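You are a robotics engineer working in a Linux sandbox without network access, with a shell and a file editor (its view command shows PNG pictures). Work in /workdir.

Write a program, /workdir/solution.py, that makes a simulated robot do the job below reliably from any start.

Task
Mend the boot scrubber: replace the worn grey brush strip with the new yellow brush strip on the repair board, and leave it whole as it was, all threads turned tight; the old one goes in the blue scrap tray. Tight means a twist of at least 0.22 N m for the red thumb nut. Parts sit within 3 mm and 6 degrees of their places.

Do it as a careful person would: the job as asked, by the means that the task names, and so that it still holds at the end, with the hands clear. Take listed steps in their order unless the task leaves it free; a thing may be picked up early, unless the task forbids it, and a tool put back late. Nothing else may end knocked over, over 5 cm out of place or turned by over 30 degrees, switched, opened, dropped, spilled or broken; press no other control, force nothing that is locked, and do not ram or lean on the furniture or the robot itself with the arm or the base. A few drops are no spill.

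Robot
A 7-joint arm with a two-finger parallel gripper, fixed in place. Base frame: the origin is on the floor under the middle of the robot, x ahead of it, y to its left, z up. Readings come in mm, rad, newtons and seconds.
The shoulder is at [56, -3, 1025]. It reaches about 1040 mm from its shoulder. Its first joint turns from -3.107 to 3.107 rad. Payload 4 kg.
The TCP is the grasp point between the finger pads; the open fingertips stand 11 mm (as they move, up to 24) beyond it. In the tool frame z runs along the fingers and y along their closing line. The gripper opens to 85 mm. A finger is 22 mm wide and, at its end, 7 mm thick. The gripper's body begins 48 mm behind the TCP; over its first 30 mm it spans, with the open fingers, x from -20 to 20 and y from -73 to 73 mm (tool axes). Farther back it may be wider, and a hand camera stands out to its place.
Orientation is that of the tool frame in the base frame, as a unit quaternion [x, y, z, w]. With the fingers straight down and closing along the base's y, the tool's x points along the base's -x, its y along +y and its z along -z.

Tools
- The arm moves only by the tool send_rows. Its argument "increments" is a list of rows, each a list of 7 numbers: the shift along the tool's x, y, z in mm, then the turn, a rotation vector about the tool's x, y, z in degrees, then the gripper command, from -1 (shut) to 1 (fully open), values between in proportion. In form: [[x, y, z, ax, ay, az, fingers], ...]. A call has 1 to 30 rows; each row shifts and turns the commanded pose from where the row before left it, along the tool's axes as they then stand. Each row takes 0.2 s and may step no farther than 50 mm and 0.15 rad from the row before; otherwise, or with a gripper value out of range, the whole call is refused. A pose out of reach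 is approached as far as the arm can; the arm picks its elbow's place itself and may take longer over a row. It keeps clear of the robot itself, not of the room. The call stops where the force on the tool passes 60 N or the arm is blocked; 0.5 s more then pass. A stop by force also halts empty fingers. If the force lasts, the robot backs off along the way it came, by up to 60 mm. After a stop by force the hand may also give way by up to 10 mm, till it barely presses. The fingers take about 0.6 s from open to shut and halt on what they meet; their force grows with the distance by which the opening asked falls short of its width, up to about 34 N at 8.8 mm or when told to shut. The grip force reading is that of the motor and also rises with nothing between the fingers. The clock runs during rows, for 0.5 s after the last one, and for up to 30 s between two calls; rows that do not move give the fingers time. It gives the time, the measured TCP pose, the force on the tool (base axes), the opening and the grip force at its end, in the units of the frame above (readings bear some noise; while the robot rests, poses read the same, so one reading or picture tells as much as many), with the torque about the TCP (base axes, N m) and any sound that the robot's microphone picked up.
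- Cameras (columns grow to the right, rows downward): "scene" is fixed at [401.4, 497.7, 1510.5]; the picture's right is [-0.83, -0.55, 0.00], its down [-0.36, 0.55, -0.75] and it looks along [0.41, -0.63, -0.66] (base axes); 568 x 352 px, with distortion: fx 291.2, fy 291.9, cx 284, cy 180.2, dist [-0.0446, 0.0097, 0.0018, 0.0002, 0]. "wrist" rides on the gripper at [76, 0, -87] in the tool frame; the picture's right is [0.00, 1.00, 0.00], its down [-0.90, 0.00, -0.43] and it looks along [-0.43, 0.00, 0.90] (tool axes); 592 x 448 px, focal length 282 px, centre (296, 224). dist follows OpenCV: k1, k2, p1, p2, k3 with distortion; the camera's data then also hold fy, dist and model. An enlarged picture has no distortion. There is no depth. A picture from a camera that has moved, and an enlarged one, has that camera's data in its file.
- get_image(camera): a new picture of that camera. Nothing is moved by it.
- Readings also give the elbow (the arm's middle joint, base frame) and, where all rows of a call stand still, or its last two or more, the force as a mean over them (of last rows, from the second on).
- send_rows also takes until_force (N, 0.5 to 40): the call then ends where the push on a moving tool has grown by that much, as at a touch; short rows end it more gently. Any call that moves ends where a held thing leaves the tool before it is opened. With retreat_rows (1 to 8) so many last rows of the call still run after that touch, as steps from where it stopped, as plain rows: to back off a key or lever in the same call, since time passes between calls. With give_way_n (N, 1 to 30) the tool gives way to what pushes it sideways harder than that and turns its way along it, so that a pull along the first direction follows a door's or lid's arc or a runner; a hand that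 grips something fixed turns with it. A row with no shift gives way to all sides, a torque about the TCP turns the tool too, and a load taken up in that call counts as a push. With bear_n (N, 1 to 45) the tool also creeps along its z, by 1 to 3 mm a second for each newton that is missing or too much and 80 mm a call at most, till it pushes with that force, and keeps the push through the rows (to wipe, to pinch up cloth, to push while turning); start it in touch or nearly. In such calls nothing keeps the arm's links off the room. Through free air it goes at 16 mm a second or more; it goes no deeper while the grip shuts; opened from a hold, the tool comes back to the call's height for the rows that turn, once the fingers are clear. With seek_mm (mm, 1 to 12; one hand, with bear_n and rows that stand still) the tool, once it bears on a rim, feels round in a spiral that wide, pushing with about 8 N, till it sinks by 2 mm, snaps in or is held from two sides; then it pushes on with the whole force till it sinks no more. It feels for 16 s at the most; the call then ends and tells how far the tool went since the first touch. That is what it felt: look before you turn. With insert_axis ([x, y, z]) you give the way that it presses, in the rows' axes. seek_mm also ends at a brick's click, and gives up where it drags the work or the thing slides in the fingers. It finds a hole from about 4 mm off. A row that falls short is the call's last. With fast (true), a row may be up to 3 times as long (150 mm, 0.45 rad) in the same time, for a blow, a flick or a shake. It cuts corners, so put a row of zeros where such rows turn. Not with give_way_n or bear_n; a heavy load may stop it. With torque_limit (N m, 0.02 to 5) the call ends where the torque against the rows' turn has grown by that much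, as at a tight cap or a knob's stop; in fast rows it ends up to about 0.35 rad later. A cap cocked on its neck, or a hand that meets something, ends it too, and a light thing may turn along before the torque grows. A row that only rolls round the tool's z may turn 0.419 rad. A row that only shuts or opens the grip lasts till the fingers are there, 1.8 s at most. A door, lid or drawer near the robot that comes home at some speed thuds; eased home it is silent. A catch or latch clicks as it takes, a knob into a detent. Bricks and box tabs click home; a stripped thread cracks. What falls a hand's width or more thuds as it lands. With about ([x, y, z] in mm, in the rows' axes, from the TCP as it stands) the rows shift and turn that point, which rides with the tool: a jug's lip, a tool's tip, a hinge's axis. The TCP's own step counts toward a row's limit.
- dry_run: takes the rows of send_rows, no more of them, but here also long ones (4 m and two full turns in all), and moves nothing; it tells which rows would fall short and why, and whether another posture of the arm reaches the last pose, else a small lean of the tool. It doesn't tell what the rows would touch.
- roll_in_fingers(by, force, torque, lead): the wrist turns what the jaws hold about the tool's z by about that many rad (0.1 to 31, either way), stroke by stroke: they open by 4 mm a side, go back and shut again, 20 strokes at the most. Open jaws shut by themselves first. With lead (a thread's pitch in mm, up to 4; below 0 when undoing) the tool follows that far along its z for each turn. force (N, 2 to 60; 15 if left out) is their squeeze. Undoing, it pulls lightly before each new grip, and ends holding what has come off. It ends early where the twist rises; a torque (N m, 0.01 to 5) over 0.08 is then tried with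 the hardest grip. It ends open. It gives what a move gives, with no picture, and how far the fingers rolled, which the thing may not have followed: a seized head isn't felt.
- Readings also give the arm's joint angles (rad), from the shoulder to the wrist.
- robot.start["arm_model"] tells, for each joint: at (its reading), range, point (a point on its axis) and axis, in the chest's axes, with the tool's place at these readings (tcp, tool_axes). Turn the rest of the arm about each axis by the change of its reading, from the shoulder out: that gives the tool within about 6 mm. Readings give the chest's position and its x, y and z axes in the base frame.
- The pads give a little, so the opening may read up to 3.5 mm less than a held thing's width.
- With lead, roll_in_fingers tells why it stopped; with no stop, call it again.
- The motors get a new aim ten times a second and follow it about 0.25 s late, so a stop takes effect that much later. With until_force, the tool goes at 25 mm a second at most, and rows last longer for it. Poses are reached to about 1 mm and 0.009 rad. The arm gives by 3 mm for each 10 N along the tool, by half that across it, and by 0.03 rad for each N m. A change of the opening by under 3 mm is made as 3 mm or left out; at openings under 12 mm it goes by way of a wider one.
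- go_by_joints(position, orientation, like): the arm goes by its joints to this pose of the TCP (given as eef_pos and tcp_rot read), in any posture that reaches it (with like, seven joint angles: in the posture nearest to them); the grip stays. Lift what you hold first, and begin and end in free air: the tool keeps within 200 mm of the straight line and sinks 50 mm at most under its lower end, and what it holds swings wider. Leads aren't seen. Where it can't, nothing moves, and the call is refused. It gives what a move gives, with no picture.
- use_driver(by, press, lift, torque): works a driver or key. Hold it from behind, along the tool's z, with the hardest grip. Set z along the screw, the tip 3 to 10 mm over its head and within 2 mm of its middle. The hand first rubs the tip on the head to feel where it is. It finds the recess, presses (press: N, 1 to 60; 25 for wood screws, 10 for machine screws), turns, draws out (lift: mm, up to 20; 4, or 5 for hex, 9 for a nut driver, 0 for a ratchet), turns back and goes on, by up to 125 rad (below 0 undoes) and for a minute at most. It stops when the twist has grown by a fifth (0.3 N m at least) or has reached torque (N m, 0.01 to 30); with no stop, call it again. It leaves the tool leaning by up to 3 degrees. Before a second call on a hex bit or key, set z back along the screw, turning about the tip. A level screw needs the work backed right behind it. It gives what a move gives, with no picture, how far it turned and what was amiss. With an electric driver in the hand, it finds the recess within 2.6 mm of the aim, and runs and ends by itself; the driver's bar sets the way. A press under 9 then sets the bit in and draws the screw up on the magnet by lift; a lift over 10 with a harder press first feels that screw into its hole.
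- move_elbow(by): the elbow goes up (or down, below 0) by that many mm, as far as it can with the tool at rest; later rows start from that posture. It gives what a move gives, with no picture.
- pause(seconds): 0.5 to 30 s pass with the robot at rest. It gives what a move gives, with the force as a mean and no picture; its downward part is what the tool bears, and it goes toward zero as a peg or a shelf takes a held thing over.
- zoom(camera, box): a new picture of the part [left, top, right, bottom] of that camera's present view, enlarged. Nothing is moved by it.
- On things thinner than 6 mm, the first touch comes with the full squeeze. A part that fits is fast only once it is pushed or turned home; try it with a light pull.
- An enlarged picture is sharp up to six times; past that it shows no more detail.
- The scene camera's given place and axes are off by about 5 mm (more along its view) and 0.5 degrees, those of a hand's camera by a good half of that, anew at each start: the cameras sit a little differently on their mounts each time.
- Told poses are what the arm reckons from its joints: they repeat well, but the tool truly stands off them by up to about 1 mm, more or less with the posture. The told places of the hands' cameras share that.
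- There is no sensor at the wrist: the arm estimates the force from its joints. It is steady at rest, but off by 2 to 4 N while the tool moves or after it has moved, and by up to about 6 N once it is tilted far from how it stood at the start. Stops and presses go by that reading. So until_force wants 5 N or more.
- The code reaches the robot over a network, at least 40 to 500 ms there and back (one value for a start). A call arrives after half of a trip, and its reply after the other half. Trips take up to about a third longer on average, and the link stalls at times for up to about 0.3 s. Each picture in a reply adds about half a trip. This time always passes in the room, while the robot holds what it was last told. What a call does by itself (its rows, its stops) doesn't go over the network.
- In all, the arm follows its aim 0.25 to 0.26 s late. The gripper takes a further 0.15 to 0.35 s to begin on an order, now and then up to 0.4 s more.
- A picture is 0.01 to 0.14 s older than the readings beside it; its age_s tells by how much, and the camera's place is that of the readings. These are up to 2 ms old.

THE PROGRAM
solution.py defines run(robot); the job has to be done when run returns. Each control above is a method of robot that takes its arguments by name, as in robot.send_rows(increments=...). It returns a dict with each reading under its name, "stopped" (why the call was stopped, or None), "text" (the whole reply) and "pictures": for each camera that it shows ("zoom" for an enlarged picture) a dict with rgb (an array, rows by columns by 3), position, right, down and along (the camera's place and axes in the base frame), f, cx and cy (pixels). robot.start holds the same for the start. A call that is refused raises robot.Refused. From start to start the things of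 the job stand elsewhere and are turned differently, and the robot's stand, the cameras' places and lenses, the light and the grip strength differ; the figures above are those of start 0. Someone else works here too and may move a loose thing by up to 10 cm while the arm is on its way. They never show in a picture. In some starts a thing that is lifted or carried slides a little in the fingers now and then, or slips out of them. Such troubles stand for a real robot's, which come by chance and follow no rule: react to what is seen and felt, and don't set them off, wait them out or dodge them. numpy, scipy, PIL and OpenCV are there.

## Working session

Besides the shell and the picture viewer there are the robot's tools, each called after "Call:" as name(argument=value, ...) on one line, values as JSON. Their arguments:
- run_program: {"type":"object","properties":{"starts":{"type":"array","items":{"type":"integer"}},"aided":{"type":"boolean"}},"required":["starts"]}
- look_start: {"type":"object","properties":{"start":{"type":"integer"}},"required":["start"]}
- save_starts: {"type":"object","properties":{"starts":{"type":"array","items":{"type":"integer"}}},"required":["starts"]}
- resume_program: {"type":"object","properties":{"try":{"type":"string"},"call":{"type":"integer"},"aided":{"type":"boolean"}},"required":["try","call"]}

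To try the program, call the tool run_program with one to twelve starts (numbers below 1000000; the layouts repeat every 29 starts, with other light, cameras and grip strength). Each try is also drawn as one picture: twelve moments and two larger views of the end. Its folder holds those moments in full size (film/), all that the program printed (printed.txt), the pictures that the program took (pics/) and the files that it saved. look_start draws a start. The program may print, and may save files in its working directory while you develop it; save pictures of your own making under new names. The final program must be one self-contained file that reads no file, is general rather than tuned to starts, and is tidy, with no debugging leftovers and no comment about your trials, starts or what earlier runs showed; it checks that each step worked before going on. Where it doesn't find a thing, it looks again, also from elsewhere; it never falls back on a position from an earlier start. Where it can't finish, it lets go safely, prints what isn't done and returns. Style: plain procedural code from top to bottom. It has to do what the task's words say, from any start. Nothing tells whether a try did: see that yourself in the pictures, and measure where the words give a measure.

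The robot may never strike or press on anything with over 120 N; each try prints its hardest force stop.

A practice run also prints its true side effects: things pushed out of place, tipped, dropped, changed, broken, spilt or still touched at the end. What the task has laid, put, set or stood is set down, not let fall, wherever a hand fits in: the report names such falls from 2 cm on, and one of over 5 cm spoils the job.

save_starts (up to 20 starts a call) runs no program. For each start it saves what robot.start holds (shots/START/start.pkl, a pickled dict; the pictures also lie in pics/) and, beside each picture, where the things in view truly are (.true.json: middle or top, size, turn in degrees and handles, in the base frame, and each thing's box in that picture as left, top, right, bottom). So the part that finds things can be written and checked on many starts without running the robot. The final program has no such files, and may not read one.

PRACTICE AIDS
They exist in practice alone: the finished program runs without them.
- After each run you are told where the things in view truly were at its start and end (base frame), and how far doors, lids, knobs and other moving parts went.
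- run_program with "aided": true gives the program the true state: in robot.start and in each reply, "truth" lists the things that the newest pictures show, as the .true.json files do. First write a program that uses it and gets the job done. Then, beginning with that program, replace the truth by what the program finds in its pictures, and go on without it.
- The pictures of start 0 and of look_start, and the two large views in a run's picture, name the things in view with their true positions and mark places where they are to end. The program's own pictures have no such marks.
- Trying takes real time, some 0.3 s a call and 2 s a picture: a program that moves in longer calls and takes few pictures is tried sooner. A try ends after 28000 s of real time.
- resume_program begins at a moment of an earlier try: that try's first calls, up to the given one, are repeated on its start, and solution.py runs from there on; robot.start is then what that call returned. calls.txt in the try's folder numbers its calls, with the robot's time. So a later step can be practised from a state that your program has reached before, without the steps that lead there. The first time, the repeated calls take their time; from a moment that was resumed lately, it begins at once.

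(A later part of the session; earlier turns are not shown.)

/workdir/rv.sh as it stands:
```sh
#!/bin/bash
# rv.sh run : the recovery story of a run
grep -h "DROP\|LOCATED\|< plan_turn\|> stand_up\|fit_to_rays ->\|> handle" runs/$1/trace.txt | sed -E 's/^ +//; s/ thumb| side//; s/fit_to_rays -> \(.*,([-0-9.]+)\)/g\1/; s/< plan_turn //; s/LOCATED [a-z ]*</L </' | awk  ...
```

Call:
run_program(starts=[130,131,132,133,134,135,136,137], aided=true)

```text
start 130: the program ran to its end; ended at 1257 s after 618 calls; force stops 0; side effects: none; picture: runs/038_start130/film.png
truly, at the start (base frame, mm): yellow brush strip middle [569.0, -190.0, 786.0], turned -90.0 degrees; yellow brush strip middle [625.0, -15.0, 778.0], turned 0.0 degrees; yellow brush strip middle [677.0, -190.0, 786.0], turned -90.0 degrees; yellow brush strip middle [731.0, -190.0, 786.0], turned -90.0 degrees; black side brush middle [650.0, -106.0, 821.0], turned -90.0 degrees; black side brush middle [650.0, -275.0, 821.0], turned 90.0 degrees; red thumb nut middle [650.0, -95.0, 865.0], turned -90.0 degrees; red thumb nut middle [650.0, -285.0, 865.0], turned -90.0 degrees; worn grey brush strip middle [623.0, -190.0, 785.0], turned -90.0 degrees; scrap tray top [625.0, 88.0, 763.0], turned -90.0 degrees; yellow duster middle [548.0, 279.0, 767.0], its own corners [[456.0, 313.0, 751.0], [458.0, 230.0, 759.0], [640.0, 277.0, 751.0], [559.0, 384.0, 751.0]], 28% lying open; blue scrap tray middle [625.0, 88.0, 774.0], turned -90.0 degrees; canvas white lid middle [750.0, 310.0, 764.0], turned -105.0 degrees; canvas white tin middle [750.0, 310.0, 758.0], turned -105.0 degrees; black polish lid middle [760.0, 210.0, 764.0], turned -80.0 degrees; black polish tin middle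 [760.0, 210.0, 758.0], turned -80.0 degrees
truly, at the end (base frame, mm): yellow brush strip middle [569.0, -191.0, 786.0], turned -90.0 degrees; yellow brush strip middle [624.0, -192.0, 786.0], turned -90.0 degrees; yellow brush strip middle [677.0, -191.0, 786.0], turned -90.0 degrees; yellow brush strip middle [731.0, -192.0, 786.0], turned -90.0 degrees; black side brush middle [651.0, -108.0, 821.0], turned -90.0 degrees; black side brush middle [651.0, -275.0, 821.0], turned 90.0 degrees; red thumb nut middle [650.0, -96.0, 865.0], turned 155.0 degrees; red thumb nut middle [650.0, -286.0, 865.0], turned -135.0 degrees; worn grey brush strip middle [625.0, 87.0, 781.0], turned 0.0 degrees; scrap tray top [625.0, 87.0, 763.0], turned -90.0 degrees; boot scrubber frame middle [650.0, -191.0, 813.0], turned -90.0 degrees; repair board middle [625.0, -191.0, 754.0], turned -90.0 degrees; blue scrap tray middle [625.0, 87.0, 774.0], turned -90.0 degrees
Trying again: the left thumb nut slipped out of the fingers.
test drop new strip <622.5 -176.4 911.3|-82.8 1.7 -0.8>
Trying again: the new strip was dropped.
The right thumb nut is tight at about 0.48 N m.
The left thumb nut is tight at about 0.49 N m.
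The scrubber is mended.
calls 618 time 1256.6

start 131: the program ran to its end; ended at 1587 s after 826 calls; force stops 0; side effects: none; picture: runs/038_start131/film.png
truly, at the start (base frame, mm): yellow brush strip middle [569.0, -90.0, 786.0], turned -90.0 degrees; yellow brush strip middle [625.0, 85.0, 778.0], turned 0.0 degrees; yellow brush strip middle [677.0, -90.0, 786.0], turned -90.0 degrees; yellow brush strip middle [731.0, -90.0, 786.0], turned -90.0 degrees; black side brush middle [650.0, -6.0, 821.0], turned -90.0 degrees; black side brush middle [650.0, -175.0, 821.0], turned 90.0 degrees; red thumb nut middle [650.0, 5.0, 865.0], turned -90.0 degrees; red thumb nut middle [650.0, -185.0, 865.0], turned -90.0 degrees; worn grey brush strip middle [623.0, -90.0, 785.0], turned -90.0 degrees; scrap tray top [625.0, 188.0, 763.0], turned -90.0 degrees; yellow duster middle [548.0, 379.0, 767.0], its own corners [[456.0, 413.0, 751.0], [459.0, 330.0, 759.0], [640.0, 377.0, 751.0], [559.0, 484.0, 751.0]], 28% lying open; blue scrap tray middle [625.0, 188.0, 774.0], turned -90.0 degrees; black polish lid middle [760.0, 310.0, 764.0], turned -80.0 degrees; black polish tin middle [760.0, 310.0, 758.0], turned -80.0 degrees; canvas white lid middle [750.0, 410.0, 764.0], turned -105.0 degrees; canvas white tin middle [750.0, 410.0, 758.0], turned -105.0 degrees
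truly, at the end (base frame, mm): yellow brush strip middle [568.0, -90.0, 786.0], turned -90.0 degrees; yellow brush strip middle [623.0, -90.0, 786.0], turned -90.0 degrees; yellow brush strip middle [677.0, -90.0, 786.0], turned -90.0 degrees; yellow brush strip middle [730.0, -90.0, 786.0], turned -90.0 degrees; black side brush middle [650.0, -6.0, 821.0], turned -90.0 degrees; black side brush middle [649.0, -175.0, 821.0], turned 90.0 degrees; red thumb nut middle [649.0, 5.0, 865.0], turned -127.0 degrees; red thumb nut middle [649.0, -185.0, 865.0], turned 64.0 degrees; worn grey brush strip middle [624.0, 189.0, 781.0], turned 0.0 degrees; scrap tray top [624.0, 188.0, 763.0], turned -90.0 degrees; boot scrubber frame middle [649.0, -90.0, 813.0], turned -90.0 degrees; repair board middle [624.0, -90.0, 754.0], turned -90.0 degrees; blue scrap tray middle [624.0, 188.0, 774.0], turned -90.0 degrees
test drop right thumb nut <621.2 -270.6 865.6|104.9 0.0 0.2>
Trying again: the right thumb nut was dropped.
test drop right side brush <613.7 -335.4 925.7|0.0 0.2 0.1>
Trying again: the right side brush was dropped.
test drop new strip <624.5 84.2 833.0|-0.2 0.1 0.0>
Trying again: the new strip was dropped.
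The right thumb nut is tight at about 0.56 N m.
The left thumb nut is tight at about 0.55 N m.
The scrubber is mended.
calls 826 time 1587.0

start 132: the program ran to its end; ended at 2571 s after 1386 calls; force stops 0; side effects: none; picture: runs/038_start132/film.png
truly, at the start (base frame, mm): yellow brush strip middle [619.0, -140.0, 786.0], turned -90.0 degrees; yellow brush strip middle [675.0, 35.0, 778.0], turned 0.0 degrees; yellow brush strip middle [727.0, -140.0, 786.0], turned -90.0 degrees; yellow brush strip middle [781.0, -140.0, 786.0], turned -90.0 degrees; black side brush middle [700.0, -55.0, 821.0], turned -90.0 degrees; black side brush middle [700.0, -225.0, 821.0], turned 90.0 degrees; red thumb nut middle [700.0, -45.0, 865.0], turned -90.0 degrees; red thumb nut middle [700.0, -235.0, 865.0], turned -90.0 degrees; worn grey brush strip middle [673.0, -140.0, 785.0], turned -90.0 degrees; scrap tray top [675.0, 138.0, 763.0], turned -90.0 degrees
truly, at the end (base frame, mm): yellow brush strip middle [618.0, -140.0, 786.0], turned -90.0 degrees; yellow brush strip middle [675.0, 139.0, 782.0], turned 0.0 degrees; yellow brush strip middle [727.0, -140.0, 786.0], turned -90.0 degrees; yellow brush strip middle [781.0, -141.0, 786.0], turned -90.0 degrees; black side brush middle [701.0, -56.0, 821.0], turned -90.0 degrees; black side brush middle [701.0, -225.0, 821.0], turned 90.0 degrees; red thumb nut middle [700.0, -45.0, 865.0], turned -113.0 degrees; red thumb nut middle [700.0, -235.0, 865.0], turned 80.0 degrees; worn grey brush strip middle [672.0, -141.0, 785.0], turned -90.0 degrees; scrap tray top [675.0, 139.0, 763.0], turned -90.0 degrees; boot scrubber frame middle [700.0, -140.0, 813.0], turned -90.0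 degrees; repair board middle [675.0, -140.0, 754.0], turned -90.0 degrees; blue scrap tray middle [675.0, 139.0, 774.0], turned -90.0 degrees
test drop left side brush <656.3 -88.1 962.3|-156.6 -3.1 1.0>
Trying again: the left side brush was dropped.
Trying again: the left side brush slipped out of the fingers.
test drop worn strip <671.9 -5.1 911.9|133.7 -5.6 0.1>
Trying again: the worn strip was dropped.
Trying again: the worn strip slipped out of the fingers.
Trying again: the worn strip slipped out of the fingers.
Trying again: the fingers can't get round the new strip.
test drop left side brush <537.0 -222.8 925.8|-89.8 0.2 0.0>
Trying again: the left side brush was dropped.
test drop right side brush <699.5 -235.5 917.8|-0.1 0.0 0.1>
Trying again: the right side brush was dropped.
Trying again: the right side brush slipped out of the fingers.
The right thumb nut is tight at about 0.42 N m.
The left thumb nut is tight at about 0.48 N m.
The scrubber is mended.
calls 1386 time 2570.5

start 133: the program ran to its end; ended at 1191 s after 613 calls; force stops 0; side effects: none; picture: runs/038_start133/film.png
truly, at the start (base frame, mm): yellow brush strip middle [669.0, -90.0, 786.0], turned -90.0 degrees; yellow brush strip middle [725.0, 85.0, 778.0], turned 0.0 degrees; yellow brush strip middle [777.0, -90.0, 786.0], turned -90.0 degrees; yellow brush strip middle [831.0, -90.0, 786.0], turned -90.0 degrees; black side brush middle [750.0, -6.0, 821.0], turned -90.0 degrees; black side brush middle [750.0, -175.0, 821.0], turned 90.0 degrees; red thumb nut middle [750.0, 5.0, 865.0], turned -90.0 degrees; red thumb nut middle [750.0, -185.0, 865.0], turned -90.0 degrees; worn grey brush strip middle [723.0, -90.0, 785.0], turned -90.0 degrees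; scrap tray top [725.0, 188.0, 763.0], turned -90.0 degrees; yellow duster middle [648.0, 379.0, 767.0], its own corners [[556.0, 413.0, 751.0], [559.0, 330.0, 759.0], [740.0, 376.0, 751.0], [659.0, 484.0, 751.0]], 28% lying open; blue scrap tray middle [725.0, 188.0, 774.0], turned -90.0 degrees
truly, at the end (base frame, mm): yellow brush strip middle [668.0, -90.0, 786.0], turned -90.0 degrees; yellow brush strip middle [723.0, -91.0, 786.0], turned -90.0 degrees; yellow brush strip middle [776.0, -91.0, 786.0], turned -90.0 degrees; yellow brush strip middle [830.0, -91.0, 786.0], turned -90.0 degrees; black side brush middle [749.0, -5.0, 821.0], turned -90.0 degrees; black side brush middle [749.0, -176.0, 821.0], turned 90.0 degrees; red thumb nut middle [749.0, 5.0, 865.0], turned -126.0 degrees; red thumb nut middle [749.0, -185.0, 865.0], turned -125.0 degrees; worn grey brush strip middle [726.0, 187.0, 781.0], turned 0.0 degrees; scrap tray top [725.0, 188.0, 763.0], turned -90.0 degrees; boot scrubber frame middle [749.0, -90.0, 813.0], turned -90.0 degrees; repair board middle [725.0, -90.0, 754.0], turned -90.0 degrees; blue scrap tray middle [725.0, 188.0, 774.0], turned -90.0 degrees
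test drop worn strip <722.1 64.2 913.5|139.8 -5.4 -0.5>
Trying again: the worn strip was dropped.
The right thumb nut is tight at about 0.45 N m.
The left thumb nut is tight at about 0.49 N m.
The scrubber is mended.
calls 613 time 1191.4

start 134: the program ran to its end; ended at 625 s after 330 calls; force stops 0; side effects: bs side0 on the floor; picture: runs/038_start134/film.png
truly, at the start (base frame, mm): yellow brush strip middle [669.0, -40.0, 786.0], turned -90.0 degrees; yellow brush strip middle [661.0, 140.0, 778.0], turned 0.0 degrees; yellow brush strip middle [777.0, -40.0, 786.0], turned -90.0 degrees; yellow brush strip middle [831.0, -40.0, 786.0], turned -90.0 degrees; black side brush middle [750.0, 44.0, 821.0], turned -90.0 degrees; black side brush middle [750.0, -125.0, 821.0], turned 90.0 degrees; red thumb nut middle [750.0, 55.0, 865.0], turned -90.0 degrees; red thumb nut middle [750.0, -135.0, 865.0], turned -90.0 degrees; worn grey brush strip middle [723.0, -40.0, 785.0], turned -90.0 degrees; scrap tray top [725.0, 238.0, 763.0], turned -90.0 degrees
truly, at the end (base frame, mm): yellow brush strip middle [670.0, -40.0, 786.0], turned -90.0 degrees; yellow brush strip middle [661.0, 140.0, 778.0], turned 0.0 degrees; yellow brush strip middle [777.0, -40.0, 786.0], turned -90.0 degrees; yellow brush strip middle [831.0, -40.0, 786.0], turned -90.0 degrees; black side brush middle [712.0, -275.0, 795.0], turned 90.0 degrees; red thumb nut middle [606.0, 24.0, 767.0], turned 139.0 degrees; red thumb nut middle [723.0, -220.0, 767.0], turned 150.0 degrees; worn grey brush strip middle [723.0, -40.0, 785.0], turned -90.0 degrees; scrap tray top [725.0, 238.0, 763.0], turned -90.0 degrees; boot scrubber frame middle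 [750.0, -40.0, 813.0], turned -90.0 degrees; repair board middle [725.0, -40.0, 754.0], turned -90.0 degrees; blue scrap tray middle [725.0, 238.0, 774.0], turned -90.0 degrees
test drop right thumb nut <722.2 -220.3 896.8|120.3 -0.3 -0.1>
Trying again: the right thumb nut was dropped.
test drop left side brush <671.8 -22.2 964.2|-137.0 -4.2 0.7>
Trying again: the left side brush was dropped.
Stopped: the left side brush can't be found. Not done: take off the side brushes; pick out the worn strip; lay the worn strip in the scrap tray; fit the new strip; put back the side brushes; screw on and tighten the thumb nuts; check the scrubber.
calls 330 time 625.1

start 135: the program ran to its end; ended at 1869 s after 911 calls; force stops 0; side effects: none; picture: runs/038_start135/film.png
truly, at the start (base frame, mm): yellow brush strip middle [569.0, -40.0, 786.0], turned -90.0 degrees; yellow brush strip middle [625.0, 135.0, 778.0], turned 0.0 degrees; yellow brush strip middle [677.0, -40.0, 786.0], turned -90.0 degrees; yellow brush strip middle [731.0, -40.0, 786.0], turned -90.0 degrees; black side brush middle [650.0, 44.0, 821.0], turned -90.0 degrees; black side brush middle [650.0, -125.0, 821.0], turned 90.0 degrees; red thumb nut middle [650.0, 55.0, 865.0], turned -90.0 degrees; red thumb nut middle [650.0, -135.0, 865.0], turned -90.0 degrees; worn grey brush strip middle [623.0, -40.0, 785.0], turned -90.0 degrees; scrap tray top [625.0, 238.0, 763.0], turned -90.0 degrees; boot scrubber frame middle [650.0, -40.0, 813.0], turned -90.0 degrees; repair board middle [625.0, -40.0, 754.0], turned -90.0 degrees
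truly, at the end (base frame, mm): yellow brush strip middle [568.0, -39.0, 786.0], turned -90.0 degrees; yellow brush strip middle [624.0, -40.0, 786.0], turned -90.0 degrees; yellow brush strip middle [678.0, -40.0, 786.0], turned -90.0 degrees; yellow brush strip middle [731.0, -41.0, 786.0], turned -90.0 degrees; black side brush middle [651.0, 45.0, 821.0], turned -90.0 degrees; black side brush middle [650.0, -125.0, 821.0], turned 90.0 degrees; red thumb nut middle [650.0, 55.0, 865.0], turned -152.0 degrees; red thumb nut middle [650.0, -135.0, 865.0], turned -138.0 degrees; worn grey brush strip middle [625.0, 238.0, 781.0], turned 0.0 degrees; scrap tray top [625.0, 238.0, 763.0], turned -90.0 degrees; boot scrubber frame middle [650.0, -40.0, 813.0], turned -90.0 degrees; repair board middle [625.0, -40.0, 754.0], turned -90.0 degrees; blue scrap tray middle [625.0, 238.0, 774.0], turned -90.0 degrees
test drop left thumb nut <635.6 51.3 907.6|-133.6 -0.2 0.6>
Trying again: the left thumb nut was dropped.
test drop right side brush <624.0 -241.0 955.3|0.2 -0.1 -0.0>
Trying again: the right side brush was dropped.
test drop left side brush <532.5 -60.0 963.3|-115.3 -2.9 -0.8>
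Trying again: the left side brush was dropped.
test drop left side brush <591.5 -41.8 962.9|-148.0 -3.5 0.6>
Trying again: the left side brush was dropped.
test drop right side brush <612.5 -284.4 885.5|0.2 0.0 -0.0>
Trying again: the right side brush was dropped.
The right thumb nut is tight at about 0.43 N m.
The left thumb nut is tight at about 0.42 N m.
The scrubber is mended.
calls 911 time 1868.6

start 136: the program ran to its end; ended at 3048 s after 1575 calls; force stops 0; side effects: none; picture: runs/038_start136/film.png
truly, at the start (base frame, mm): yellow brush strip middle [669.0, 10.0, 786.0], turned -90.0 degrees; yellow brush strip middle [725.0, 185.0, 778.0], turned 0.0 degrees; yellow brush strip middle [777.0, 10.0, 786.0], turned -90.0 degrees; yellow brush strip middle [831.0, 10.0, 786.0], turned -90.0 degrees; black side brush middle [750.0, 94.0, 821.0], turned -90.0 degrees; black side brush middle [750.0, -75.0, 821.0], turned 90.0 degrees; red thumb nut middle [750.0, 105.0, 865.0], turned -90.0 degrees; red thumb nut middle [750.0, -85.0, 865.0], turned -90.0 degrees; worn grey brush strip middle [723.0, 10.0, 785.0], turned -90.0 degrees; scrap tray top [725.0, 288.0, 763.0], turned -90.0 degrees
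truly, at the end (base frame, mm): yellow brush strip middle [668.0, 11.0, 786.0], turned -90.0 degrees; yellow brush strip middle [723.0, 11.0, 786.0], turned 90.0 degrees; yellow brush strip middle [777.0, 10.0, 786.0], turned -90.0 degrees; yellow brush strip middle [831.0, 10.0, 786.0], turned -90.0 degrees; black side brush middle [750.0, 95.0, 821.0], turned -90.0 degrees; black side brush middle [750.0, -74.0, 821.0], turned 90.0 degrees; red thumb nut middle [750.0, 105.0, 865.0], turned 96.0 degrees; red thumb nut middle [750.0, -85.0, 865.0], turned -124.0 degrees; worn grey brush strip middle [726.0, 289.0, 781.0], turned -180.0 degrees; scrap tray top [725.0, 288.0, 763.0], turned -90.0 degrees; boot scrubber frame middle [750.0, 10.0, 813.0], turned -90.0 degrees; repair board middle [725.0, 10.0, 754.0], turned -90.0 degrees; blue scrap tray middle [725.0, 288.0, 774.0], turned -90.0 degrees
test drop left thumb nut <613.6 77.1 908.9|109.8 0.0 0.1>
Trying again: the left thumb nut was dropped.
test drop left side brush <706.9 62.6 962.6|-156.9 -3.2 0.8>
Trying again: the left side brush was dropped.
Trying again: the left side brush slipped out of the fingers.
test drop new strip <723.8 184.4 904.0|-0.1 0.3 0.2>
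Trying again: the new strip was dropped.
test drop left side brush <749.3 105.4 951.8|180.0 0.0 0.1>
Trying again: the left side brush was dropped.
test drop right side brush <730.8 -121.4 956.1|0.1 -0.0 0.1>
Trying again: the right side brush was dropped.
The right thumb nut is tight at about 0.45 N m.
Trying again: the left thumb nut slipped out of the fingers.
The left thumb nut is tight at about 0.45 N m.
The scrubber is mended.
calls 1575 time 3048.4

start 137: the program ran to its end; ended at 1029 s after 565 calls; force stops 0; side effects: none; picture: runs/038_start137/film.png
truly, at the start (base frame, mm): yellow brush strip middle [669.0, -90.0, 786.0], turned -90.0 degrees; yellow brush strip middle [715.0, 97.0, 778.0], turned -174.0 degrees; yellow brush strip middle [777.0, -90.0, 786.0], turned -90.0 degrees; yellow brush strip middle [831.0, -90.0, 786.0], turned -90.0 degrees; black side brush middle [750.0, -6.0, 821.0], turned -90.0 degrees; black side brush middle [750.0, -175.0, 821.0], turned 90.0 degrees; red thumb nut middle [750.0, 5.0, 865.0], turned -90.0 degrees; red thumb nut middle [750.0, -185.0, 865.0], turned -90.0 degrees; worn grey brush strip middle [723.0, -90.0, 785.0], turned -90.0 degrees; scrap tray top [725.0, 188.0, 763.0], turned -90.0 degrees; yellow duster middle [648.0, 379.0, 767.0], its own corners [[556.0, 413.0, 751.0], [559.0, 330.0, 759.0], [740.0, 376.0, 751.0], [659.0, 484.0, 751.0]], 28% lying open; blue scrap tray middle [725.0, 188.0, 774.0], turned -90.0 degrees
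truly, at the end (base frame, mm): yellow brush strip middle [670.0, -90.0, 786.0], turned -90.0 degrees; yellow brush strip middle [724.0, -90.0, 786.0], turned 90.0 degrees; yellow brush strip middle [778.0, -90.0, 786.0], turned -90.0 degrees; yellow brush strip middle [831.0, -90.0, 786.0], turned -90.0 degrees; black side brush middle [750.0, -5.0, 821.0], turned -90.0 degrees; black side brush middle [751.0, -175.0, 821.0], turned 90.0 degrees; red thumb nut middle [751.0, 5.0, 865.0], turned 143.0 degrees; red thumb nut middle [750.0, -185.0, 865.0], turned -134.0 degrees; worn grey brush strip middle [724.0, 187.0, 781.0], turned 0.0 degrees; scrap tray top [726.0, 188.0, 763.0], turned -90.0 degrees; boot scrubber frame middle [750.0, -90.0, 813.0], turned -90.0 degrees; repair board middle [725.0, -90.0, 754.0], turned -90.0 degrees; blue scrap tray middle [726.0, 188.0, 774.0], turned -90.0 degrees
test drop left thumb nut <606.8 34.6 903.1|45.0 0.0 0.3>
Trying again: the left thumb nut was dropped.
test drop left side brush <587.2 -134.3 895.9|-89.5 -0.1 0.1>
Trying again: the left side brush was dropped.
The right thumb nut is tight at about 0.49 N m.
The left thumb nut is tight at about 0.47 N m.
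The scrubber is mended.
calls 565 time 1029.3
```

```bash
cd /workdir; wc -l core.py; sed -n 1,420p core.py
```

```text
1556 core.py
"""Mend the boot scrubber: swap its worn brush strip for the new one.

Both thumb nuts and both side brushes come off and are set down on the board, the worn strip goes
into the scrap tray, the new one into its slot, and the side brushes and nuts go back on.

Lengths are in mm, angles in degrees, and poses are 4x4 matrices. A part's axes start in the middle
of its top face, x along its length and z up. The frame's axes start on the board under its middle,
with y running from stud to stud.
"""
from contextlib import suppress
from itertools import combinations, islice, product
from types import SimpleNamespace

import cv2
import numpy as np
from scipy.optimize import least_squares, minimize
from scipy.spatial.transform import Rotation

UP = np.array([0.0, 0.0, 1.0])

# The scrubber; heights are above the board.
STUD_Y = 95.0
SLOTS_X = (-81.0, -27.0, 27.0, 81.0)
PLATE_TOP, LUG_TOP, STRIP_TOP, WALL_TOP, BRUSH_TOP, STUD_TOP, NUT_TOP = 8.0, 13.0, 26.0, 42.0, 98.0, 107.0, 115.3
BOARD_HALF, BOARD_THICKNESS, TRAY_FLOOR = (190.0, 340.0), 9.0, 4.0
THREAD_PITCH = 1.0
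THREAD_LENGTH = 5.2     # how far a nut runs from the thread's start down to its seat
TWIST_SEATED = 0.33     # N m: a rise in twist that stands out from the noise of a single reading
TWIST_TIGHT = 0.32      # N m: the 0.22 asked for, with a margin for the noise of a mean reading
TWIST_AIM = 0.42        # N m

# The robot.
UPPER_ARM, FOREARM, WRIST_BEHIND_TCP, WRIST_REACH = 421.0, 314.4, 310.0, 734.0
WRIST_CLEARANCE = 190.0  # nearer than this to the first joint's axis, the arm winds itself up
ELBOW_UP = [0, 0.6, 0, 1.2, 0, 1.3, 0]
LOOKOUTS = [(600, -80), (560, 200), (520, -340), (420, -80), (700, 0)]
LOOKOUT_HEIGHT = 1100.0
NUT_DROPS = (200.0, 480.0)  # how far below the camera the nuts may be at a lookout
TRAVEL_HEIGHT = 158.0   # of the TCP above the board: the fingertips clear the whole scrubber
MOST_ROLL = 150.0       # of the wrist, to either side of its middle
MOST_BEND = 108.0       # of the wrist, from straight
MOST_LEAN = 66.0        # of the hand, from straight down
HALF_STROKE = 120.0     # the wrist turns a nut this far to either side of its middle

MAP_HALF, MAP_CELL = 600.0, 2.0  # the map of obstacles round the board

# How far a fit may move a pose: along, then about, its x, y and z.
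FLAT = np.array([20, 20, 0, 0, 0, 20])
LYING = np.array([20, 20, 2, 0, 0, 20])
LOOSE = np.array([20, 20, 20, 0, 10, 20])
PINCHED = np.array([20, 20, 20, 0, 10, 0.5])
ROUND = np.array([20, 20, 40, 10, 10, 0])


# ---------------------------------------------------------------- geometry

def pose_at(position, yaw=0.0):
    pose = np.eye(4)
    pose[:3, :3] = Rotation.from_euler("z", yaw, degrees=True).as_matrix()
    pose[:3, 3] = position
    return pose


def moved(pose, change):
    """The pose shifted along and then turned about its own axes."""
    step = pose_at(change[:3])
    step[:3, :3] = Rotation.from_rotvec(np.array(change[3:], float), degrees=True).as_matrix()
    return pose @ step


def turned(rotation):
    return moved(np.eye(4), (0, 0, 0, *rotation))


def raised(pose, height):
    return pose_at(height * UP) @ pose


def backed(tool, distance):
    return tool @ pose_at(-distance * UP)


def apply(pose, points):
    return np.asarray(points, float) @ pose[:3, :3].T + pose[:3, 3]


def apply_each(poses, points):
    return points @ poses[:, :3, :3].transpose(0, 2, 1) + poses[:, None, :3, 3]


def wrap(angle):
    return (angle + 180) % 360 - 180


def yaw_of(pose):
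    return np.degrees(np.arctan2(pose[..., 1, 0], pose[..., 0, 0]))


def tilt_of(pose):
    return np.degrees(np.arccos(min(abs(pose[2, 2]), 1.0)))


def level(pose):
    return pose_at(pose[:3, 3], yaw_of(pose))


def apart(first, second, length=0.0):
    """The largest distance between two poses, over a bar of this length along their x."""
    ends = [(-length / 2, 0, 0), (length / 2, 0, 0)]
    return np.linalg.norm(apply(first, ends) - apply(second, ends), axis=1).max()


def hand_over(pose, lean=0.0, roll=0.0):
    """A tool pose that points down at this one, its camera towards +x and leaning back."""
    return moved(moved(moved(pose, (0, 0, 0, roll, 0, 0)), (0, 0, 0, 0, -lean, 0)), (0, 0, 0, 180, 0, 0))


def circle(radius, count):
    angles = 2 * np.pi * np.arange(count) / count
    return radius * np.column_stack([np.cos(angles), np.sin(angles), 0 * angles])


def fingertip(opening):
    """How far beyond the TCP the fingers end."""
    return 24 - 13 * (opening / 85) ** 2.6


def hand_points(opening, width):
    """Points on the fingers, body, camera and wrist of a hand about to close on this width."""
    inner = opening / 2
    fingers = [((-11, 11), (inner, inner + 8 + 0.32 * rise), fingertip(width) - rise) for rise in range(0, 40, 6)]
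    body = [((-20, 20), (inner, inner + 34), -30), ((-20, 20), (0, inner + 34), -48), ((-46, 82), (0, 14), -68)]
    hand = [(x, side * y, z) for xs, ys, z in fingers + body for side in (-1, 1)
            for x in np.linspace(*xs, 2 + int(np.ptp(xs) / 7)) for y in np.linspace(*ys, 2 + int(np.ptp(ys) / 7))]
    wrist = [circle(40 if z > -130 else 52, 12) + z * UP for z in range(-90, -370, -20)]
    return np.vstack([hand, *wrist, list(product([95], (-45, 0, 45), (-100, -140, -180)))])


def corners(thing):
    """The outermost points of a thing, in its own axes."""
    if thing.kind == "nut":
        return np.vstack([circle(xs[1], 24) + z * UP for _, xs, _, zs in thing.boxes for z in zs])
    return np.vstack([list(product(*box)) for _, *box in thing.boxes]).astype(float)


def room_for(points, things):
    """Each point's distance from the nearest of the things; below 0 inside one."""
    room = np.full(points.shape[:-1], np.inf)
    for thing in things:
        local = np.moveaxis(apply(np.linalg.inv(thing.pose), points), -1, 0)
        for _, *box in thing.boxes:
            beyond = np.stack([np.maximum(low - values, values - high) for values, (low, high) in zip(local, box)])
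            distance = np.linalg.norm(np.maximum(beyond, 0), axis=0) + np.minimum(beyond.max(axis=0), 0)
            room = np.minimum(room, distance)
    return room


# ---------------------------------------------------------------- models of the things
# boxes: what a thing is made of, as (colour, range of x, of y, of z); a nut's are rounded about z.
# turns: the turns about z that leave it as it was.
# rightings: the turns from upright at which it can be let go to end up standing.
# stances: the other turns in which it can rest.
# pinches: where it can be gripped however it lies, as (pose with y from pad to pad, width).
# stencil: patches of its top view, as (colour, range of x, range of y, weight).
# edges: runs of outline, as (shade that falls outwards, points, outward directions, one-sided).

def straight_edge(shade, start, end, outward, count, one_sided=True):
    return shade, np.linspace(start, end, count), np.tile(np.array(outward, float), (count, 1)), one_sided


def dark_spot_edges(radius):
    return [("r", radius * arc, -arc, False) for arc in np.split(circle(1.0, 48), 6)]


def slab_edges(shade, half_x, half_y):
    ends = [((side * half_x, 4 - half_y, 0), (side * half_x, half_y - 4, 0), (side, 0, 0), 12) for side in (-1, 1)]
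    sides = [((6 - half_x, side * half_y, 0), (half_x - 6, side * half_y, 0), (0, side, 0), 45) for side in (-1, 1)]
    return [straight_edge(shade, *run) for run in ends + sides]


def mirrored(colour, xs, ys, rest):
    """A box or a patch, and its twin across the middle."""
    return [(colour, xs, ys, rest), (colour, (-xs[1], -xs[0]), (-ys[1], -ys[0]), rest)]


def pinches_along(half_length, ways):
    """Pinches at intervals along a bar, each way given as (y, z, turn about x, width)."""
    return [(pose_at((x, y, z)) @ turned((turn, 0, 0)), width)
            for x in np.linspace(-half_length, half_length, 5) for y, z, turn, width in ways]


def new_nut(name, seat, rest):
    return SimpleNamespace(
        name=name, kind="nut", seat=seat, rest=rest, pose=None, length=0, width=34, height=17,
        boxes=[("red", (-17, 17), (-17, 17), (-9, 0)), ("red", (-8, 8), (-8, 8), (-17, 0)),
               ("black", (-3.3, 3.3), (-3.3, 3.3), (-17.1, 0.1))],
        rightings=[(0, 0, 0)], stances=[(0, 90, 0), (180, 0, 0)],
        turns=range(0, 360, 15), pinches=[(pose_at(z * UP), 34) for z in (-4.5, -7)],
        stencil=[("dark", (-2.2, 2.2), (-2.2, 2.2), 2), ("dark", (-7, 7), (-7, 7), -1), ("red", (-11, 11), (-11, 11), 2)]
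        + mirrored("red", (-8, 8), (23, 27), -0.3),
        edges=dark_spot_edges(3.345), yaws=[0], rise=9, opening=46, lean=0)


def new_side_brush(name, seat, rest):
    return SimpleNamespace(
        name=name, kind="brush", seat=seat, rest=rest, pose=None, length=200, width=30, height=72,
        boxes=[("wood", (-100, 100), (-15, 15), (-72, 0)), ("black", (-89, 89), (15, 35), (-45, -20))],
        rightings=[(0, 0, 0)], stances=[(turn, 0, 0) for turn in (-50, -90, -135, 180, 90)] + [(0, 90, 0), (0, -90, 0)],
        turns=[0], pinches=pinches_along(80, [(0, -8, 0, 30), (0, -62, 0, 30), (0, -36, 90, 72), (-9, -36, 90, 72)]),
        stencil=[("wood", (-97, 97), (-12, 12), 3), ("dark", (-80, 80), (18, 24), 2), ("dark", (-2, 2), (-2, 2), 0.5),
                 ("wood", (-97, 97), (-24, -18), -0.5)] + mirrored("wood", (104, 114), (-12, 12), -1),
        edges=slab_edges("tan", 100, 15), yaws=range(0, 360, 4), rise=9, opening=44, lean=15)


def new_strip(name, seat, bristles="yellow"):
    stencil = [("yellow", (-68, 68), (-9, 9), 1.5 if bristles == "yellow" else -1.5), ("wood", (-68, 68), (-9, 9), -1)]
    return SimpleNamespace(
        name=name, kind="strip", seat=seat, rest=pose_at((-45, -290, 0)), pose=None, length=220, width=36, height=18,
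        boxes=[("wood", (-110, 110), (-18, 18), (-18, 0)), (bristles, (-68, 68), (-13, 13), (0, 20))],
        rightings=[(turn, 0, 0) for turn in (0, 35, -35)], stances=[(turn, 0, 0) for turn in (90, -90, 131, -131, 180)],
        turns=[0, 180], pinches=pinches_along(96, [(0, -9, 0, 36), (0, -9, 90, 18), (12, -9, 90, 18), (-12, -9, 90, 18)])
        + pinches_along(54, [(0, 1, 90, 38), (10, 1, 90, 38), (-10, 1, 90, 38)]),
        stencil=stencil + mirrored("wood", (84, 107), (-15, 15), 1.5) + mirrored("wood", (114, 122), (-15, 15), -0.7)
        + mirrored("wood", (-105, 105), (22, 28), -0.7),
        edges=slab_edges("tan", 110, 18), yaws=range(0, 180, 4), rise=12, opening=42, lean=20)


def new_tray():
    return SimpleNamespace(
        name="scrap tray", kind="tray", seat=None, pose=None, length=270, width=85, height=30,
        boxes=[("blue", (-135, 135), (-42.5, 42.5), (-30, TRAY_FLOOR - 30))]
        + mirrored("blue", (-135, 135), (39.5, 42.5), (-30, 0)) + mirrored("blue", (132, 135), (-42.5, 42.5), (-30, 0)),
        stencil=mirrored("blue", (-132, 132), (28, 40), 1) + mirrored("blue", (120, 132), (-40, 40), 1)
        + mirrored("blue", (-132, 132), (46, 56), -1) + mirrored("blue", (139, 149), (-40, 40), -1),
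        edges=slab_edges("b-r", 135, 42.5), yaws=range(0, 180, 3))


def new_frame(pose):
    walls = [straight_edge("g-r", (-104, side * y, WALL_TOP), (104, side * y, WALL_TOP), (0, side * out, 0), 30, out > 0)
             for side in (-1, 1) for y, out in ((115, 1), (111, -1))]
    stencil = [patch for x in SLOTS_X for patch in
               mirrored("wood", (x - 15, x + 15), (84, 107), 1) + mirrored("wood", (x + 21, x + 33), (84, 107), -0.5)
               + [("wood", (x - 9, x + 9), (-68, 68), -0.5)]] + mirrored("wood", (-100, 100), (114, 124), -2)
    return SimpleNamespace(
        name="scrubber frame", kind="frame", pose=pose, edges=walls, stencil=stencil,
        boxes=[("black", (-108, 108), (-115, 115), (0, PLATE_TOP))]
        + mirrored("black", (-108, 108), (111, 115), (0, WALL_TOP))
        + mirrored("black", (-3, 3), (STUD_Y - 3, STUD_Y + 3), (0, STUD_TOP)))


def new_board():
    x, y = BOARD_HALF
    stencil = [patch for weight, inset in ((1, 24), (-1, -4)) for patch in
               mirrored("board", (-x, x), (y - inset, y - inset + 20), weight)
               + mirrored("board", (x - inset, x - inset + 20), (-y, y), weight)]
    return SimpleNamespace(name="repair board", kind="board", pose=None, stencil=stencil,
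                           boxes=[("board", (-x, x), (-y, y), (-BOARD_THICKNESS, 0))])


# ---------------------------------------------------------------- pictures

def ramp(values, low, high):
    return np.clip((values - low) / (high - low), 0, 1)


def camera_pose(picture):
    pose = pose_at(picture["position"])
    pose[:3, :3] = Rotation.from_matrix(np.column_stack([picture[k] for k in ("right", "down", "along")])).as_matrix()
    return pose


def white_of(rgb):
    """The colour of the bright, nearly grey part of a picture."""
    pixels = rgb.reshape(-1, 3).astype(float)
    total = pixels.sum(axis=1)
    bright = pixels[total >= np.median(total)]
    tint = np.ptp(bright, axis=1) / np.maximum(bright.sum(axis=1), 1)
    return np.maximum(np.median(bright[tint <= np.percentile(tint, 70)], axis=0), 1)


def make_view(job, picture):
    """A picture as colour layers (0 to 1) for searching and shades in linear light for edges."""
    r, g, b = cv2.split((picture["rgb"] / job.white).astype(np.float32))
    total = r + g + b + 0.15
    warmth, redness = (r - b) / total, (r - g) / total
    layers = {
        "wood": ramp(warmth, 0.07, 0.12) * ramp(warmth, 0.32, 0.26) * ramp(redness, 0.2, 0.15) * ramp(total, 1.1, 1.6),
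        "red": ramp(np.minimum(redness, (r - 2 * g + b) / total), 0.07, 0.12),
        "blue": ramp(warmth, -0.1, -0.2),
        "yellow": ramp((g - b) / total, 0.11, 0.16),
        "dark": ramp(total, 1.2, 0.85),
        "board": ramp(np.abs(warmth) + np.abs(redness), 0.09, 0.05) * ramp(total, 1.6, 2.0),
    }
    layers["black"] = layers["dark"] * (1 - layers["yellow"])
    r, g, b = r ** 2.2, g ** 2.2, b ** 2.2
    layers.update({"r": r, "tan": np.clip((r - b) / 2, 0, np.maximum(g - b, 0)), "b-r": b - r, "g-r": 2 * (g - r)})

    centre = np.array([picture["cx"], picture["cy"]]) - 0.5
    across, down = np.meshgrid((np.arange(r.shape[1]) - centre[0]) / picture["f"],
                               (np.arange(r.shape[0]) - centre[1]) / picture["f"])
    beside = np.abs(across) - 0.0037 * job.reply["opening"] - 0.018
    hand = (beside > 0) & (down > 0.1 + 0.55 * np.maximum(beside - 0.16, 0)) | (down > 0.66)
    layers["seen"] = (~hand).astype(np.float32)
    told = camera_pose(picture)
    return SimpleNamespace(told=told, camera=moved(told, job.mount), f=picture["f"], centre=centre, layers=layers)


def look(job, target=None, radius=0.0):
    """The hand camera's whole view, or an enlargement round a point."""
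    height, width = job.wrist["rgb"].shape[:2]
    box = [0, 0, width, height]
    if target is not None:
        x, y, depth = apply(np.linalg.inv(moved(tool_pose(job) @ job.camera_in_tool, job.mount)), target)
        scale = job.wrist["f"] / max(depth, 50)
        half = np.array([width / height, 1]) * np.clip(radius * scale, 38, height / 2)
        middle = np.clip([job.wrist["cx"] + x * scale, job.wrist["cy"] + y * scale], half, [width, height] - half)
        box = [int(round(v)) for v in (*(middle - half), *(middle + half))]
    return make_view(job, job.robot.zoom(camera="wrist", box=box)["pictures"]["zoom"])


def project(view, points):
    local = (points - view.camera[:3, 3]) @ view.camera[:3, :3]
    return local[..., :2] / np.maximum(local[..., 2:], 1.0) * view.f + view.centre


def ray_through(view, pixel):
    """The line of sight through a pixel, scaled to fall by 1 mm."""
    ray = view.camera[:3, :3] @ np.append((pixel - view.centre) / view.f, 1.0)
    return ray / abs(ray[2])


def sample(view, layer, pixels):
    return cv2.remap(view.layers[layer], pixels.astype(np.float32), None, cv2.INTER_LINEAR)


def hide(view, things):
    """Marks what lies behind these things as unseen."""
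    for thing in things:
        for _, *box in thing.boxes:
            points = apply(thing.pose, list(product(*[(low - 2, high + 2) for low, high in box])))
            hull = cv2.convexHull(np.clip(project(view, points), -9999, 9999).astype(np.int32))
            cv2.fillConvexPoly(view.layers["seen"], hull, 0.0)
    return view


def plan_grid(centre, radius, cell):
    steps = np.arange(-round(radius / cell), round(radius / cell) + 1) * cell
    x, y = np.meshgrid(steps, steps, indexing="ij")
    return np.dstack([x, y, 0 * x]) + centre


def search(view, stencil, centre, radius, yaws, cell, taken=()):
    """The level pose near the centre at which the stencil matches best, and its score (up to 1)."""
    size = max(np.hypot(np.abs(xs).max(), np.abs(ys).max()) for _, xs, ys, _ in stencil)
    size, radius = cell * np.ceil(size / cell), cell * np.ceil(radius / cell)
    pixels = project(view, plan_grid(centre, radius + size, cell))
    plans = {colour: (2 * sample(view, colour, pixels) - 1) * sample(view, "seen", pixels)
             for colour in {patch[0] for patch in stencil}}
    spots = plan_grid(centre, radius, cell)
    barred = sum(2.0 * (np.linalg.norm(spots[..., :2] - place[:2], axis=-1) < 25) for place in taken)
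    best = (pose_at(centre), -1.0)
    for yaw in yaws:
        x, y, _ = np.moveaxis(plan_grid(0, size, cell) @ pose_at(0, yaw)[:3, :3], -1, 0)
        kernels = {colour: np.zeros(x.shape, np.float32) for colour in plans}
        for colour, xs, ys, weight in stencil:
            patch = (x >= xs[0]) & (x <= xs[1]) & (y >= ys[0]) & (y <= ys[1])
            kernels[colour] += weight * patch / patch.sum()
        scores = sum(cv2.matchTemplate(plans[colour], kernels[colour], cv2.TM_CCORR) for colour in plans)
        scores = scores / sum(abs(patch[3]) for patch in stencil) - barred
        top = np.unravel_index(np.argmax(scores), scores.shape)
        if scores[top] > best[1]:
            best = (pose_at(spots[top], yaw), float(scores[top]))
    return best


def steepest_line(fall):
    """The column in each row that lies on the straight line of most fall, nearer ones preferred."""
    rows, columns = np.arange(len(fall)), np.arange(fall.shape[1])
    lines = np.linspace(*np.meshgrid(columns, columns), len(fall)).reshape(len(fall), -1).round().astype(int)
    votes = np.sqrt(np.maximum(fall, 0)) * (1 - 0.2 * np.abs(columns / columns.mean() - 1))
    line = lines[:, np.argmax(votes[rows[:, None], lines].sum(axis=0))]
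    return np.argmax(fall * (np.abs(columns - line[:, None]) <= 3), axis=1)


def trace_edges(view, edges, pose, reach):
    """Looks across each visible run of an outline for the fall of its shade.

    A row holds the model's point (3), the pixel found (2), the mm that a pixel's step means
    across the edge (2), whether the fall was sharp, and the point's share of its run.
    """
    rows = [np.zeros((0, 9))]
    for shade, points, outward, one_sided in edges:
        world, ways = apply(pose, points), outward @ pose[:3, :3].T
        pixels = project(view, world)
        along = project(view, world + np.cross(pose[:3, 2], ways)) - pixels
        normal = along[:, ::-1] * [1, -1] / np.maximum(np.linalg.norm(along, axis=1, keepdims=True), 1e-6)
        scale = np.sum((project(view, world + ways) - pixels) * normal, axis=1)
        normal, scale = normal * np.sign(scale)[:, None], np.maximum(np.abs(scale), 1e-3)
        visible = sample(view, "seen", np.stack([pixels, pixels + 4 * normal], axis=1)).min(axis=1) > 0.9
        if one_sided:
            visible &= np.sum((view.camera[:3, 3] - world) * ways, axis=1) < 1.0
        if visible.sum() < 3:
            continue
        span = np.ceil(min(reach * np.median(scale), 60)) + 4
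        offsets = np.arange(-span, span + 0.1, 0.5)
        across = pixels[:, None] + offsets[:, None] * normal[:, None]
        profile = np.mean([sample(view, shade, across + shift * along[:, None]) for shift in (-0.4, 0, 0.4)], axis=0)
        profile = cv2.GaussianBlur(profile, (9, 1), 1.6)
        fall = (profile[:, :-6] - profile[:, 6:]) * visible[:, None]
        peak = steepest_line(fall[:, 1:-1]) + 1
        before, at, after = (fall[np.arange(len(peak)), peak + k] for k in (-1, 0, 1))
        place = offsets[peak + 3] + 0.25 * (before - after) / np.minimum(before - 2 * at + after, -1e-6)
        sharp = (at > 0.008 + 0.2 * np.abs(profile[np.arange(len(peak)), peak])) & (at >= before) & (at >= after)
        rows.append(np.column_stack([points, pixels + place[:, None] * normal, normal / scale[:, None], sharp,
                                     np.full(len(points), 1 / len(points))])[visible])
    return np.vstack(rows)


def fit_edges(view, edges, guess, reach, freedom):
    """The pose near the guess that lays the outline on the picture, and the share that agrees."""
```

```bash
cd /workdir; ./rv.sh 038_start132 | head -150
```

```text
> handle right nut put_aside
> handle left nut put_aside
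> handle right brush put_aside
> handle left brush put_aside
DROP left brush <656.3 -88.1 962.3|-156.6 -3.1 1.0>
> stand_up left brush False g0.76 g0.75
L <632.1 -97.9 877.9|-162.2 -0.0 -0.3> c [ 635.1 -107.3  841.8] tilt 0 z 805.8 878.0 | truth [635.0, -107.0, 842.0] 0 [806.0, 878.0] cpu 9
way w30 tool <635.9 -96.8 886.0|17.8 0.0 0.3> lean 0 -> <550.8 -190.6 830.9|-90.0 0.0 0.0> lean 0 g0.95 g0.95
L <551.5 -191.3 839.6|-90.1 4.5 -2.5> c [ 559.9 -188.4  803.3] tilt 5 z 759.3 848.1 | truth [561.0, -189.0, 803.0] 5 [759.0, 848.0] cpu 10
way w30 tool <551.9 -187.9 848.0|89.9 -4.5 2.5> lean 5 -> <550.8 -190.6 830.9|-90.0 0.0 0.0> lean 0 g0.94 g0.96
L <551.4 -192.8 840.0|-90.3 4.2 -0.1> c [ 561.4 -190.3  804.1] tilt 4 z 760.9 847.3 | truth [561.0, -190.0, 803.0] 5 [759.0, 847.0] cpu 10
way w30 tool <551.4 -189.5 848.4|89.7 -4.2 0.1> lean 4 -> <550.8 -190.6 830.9|-90.0 0.0 0.0> lean 0
> stand_up left brush True g0.96 g0.95
L <549.6 -186.7 833.9|-89.8 1.3 1.3> c [ 560.4 -185.9  798.1] tilt 2 z 759.2 836.6 | truth [560.0, -187.0, 795.0] 0 [759.0, 831.0] cpu 10
way w30 tool <549.4 -182.9 842.1|90.2 -1.3 -1.3> lean 2 -> <550.8 -190.6 830.9|-90.0 0.0 0.0> lean 0 g0.94 g0.96
L <550.5 -191.7 831.8|-89.8 0.2 -2.1> c [ 559.2 -191.5  795.5] tilt 2 z 759.0 832.6 | truth [560.0, -191.0, 795.0] 0 [759.0, 831.0] cpu 10
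> handle worn strip put_in_tray
DROP worn strip <671.9 -5.1 911.9|133.7 -5.6 0.1>
> stand_up worn strip False g0.98 g0.98
L <702.5 143.3 784.1|-8.2 -2.8 -179.8> c [702.5 143.3 783.1] tilt 177 z 760.8 807.5 | truth [702.0, 144.0, 784.0] 177 [761.0, 807.0] cpu 9
> stand_up worn strip True g0.89 g0.91
L <600.1 -459.5 779.2|0.1 0.1 -174.0> c [ 600.1 -459.4  778.2] tilt 174 z 757.9 799.1 | truth [600.0, -461.0, 777.0] 179 [759.0, 796.0] cpu 8
> stand_up worn strip False g0.91 g0.91
L <601.6 -459.7 779.4|0.8 -0.1 -173.3> c [ 601.6 -459.6  778.4] tilt 173 z 757.9 799.5 | truth [602.0, -461.0, 777.0] 179 [759.0, 796.0] cpu 8
> stand_up worn strip True g-0.20 g0.88 g0.91
L <602.8 -425.4 784.3|178.4 1.2 139.4> c [ 602.9 -424.7  783.5] tilt 139 z 759.2 811.9 | truth [604.0, -431.0, 777.0] 179 [759.0, 796.0] cpu 12
> handle new strip put_in_seat
> stand_up new strip False g0.18 g0.88 g0.94
L <603.0 -428.7 779.9|178.1 -0.0 169.7> c [ 603.  -428.6  778.9] tilt 170 z 757.9 800.8 | truth [604.0, -431.0, 777.0] 179 [759.0, 796.0] cpu 12
way w36 tool <506.8 -430.4 807.1|-1.9 0.0 10.3> lean 10 -> <650.6 34.5 781.8|-179.9 0.0 131.0> lean 49 g0.74 g0.78
L <651.4 20.5 776.4|-5.3 -0.4 -99.5> c [651.5  21.5 776.2] tilt 99 z 757.9 797.8 | truth [651.0, 24.0, 777.0] 90 [759.0, 795.0] cpu 8
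way w18 tool <552.3 26.2 809.9|0.1 -29.9 -10.9> lean 32 -> <650.6 34.5 784.0|0.1 0.0 -35.0> lean 60 g0.86 g0.88
L <648.0 27.4 777.2|-176.8 0.2 0.1> c [648.   27.4 778.2] tilt 0 z 758.8 797.4 | truth [648.0, 28.0, 777.0] 0 [759.0, 796.0] cpu 9
> handle left brush put_in_seat
DROP left brush <537.0 -222.8 925.8|-89.8 0.2 0.0>
> stand_up left brush False g0.95 g0.96
L <536.4 -222.3 832.0|-89.0 -0.0 -0.9> c [ 545.8 -222.1  795.9] tilt 1 z 759.8 832.3 | truth [546.0, -222.0, 795.0] 0 [759.0, 831.0] cpu 10
> handle right brush put_in_seat
DROP right brush <699.5 -235.5 917.8|-0.1 0.0 0.1>
```

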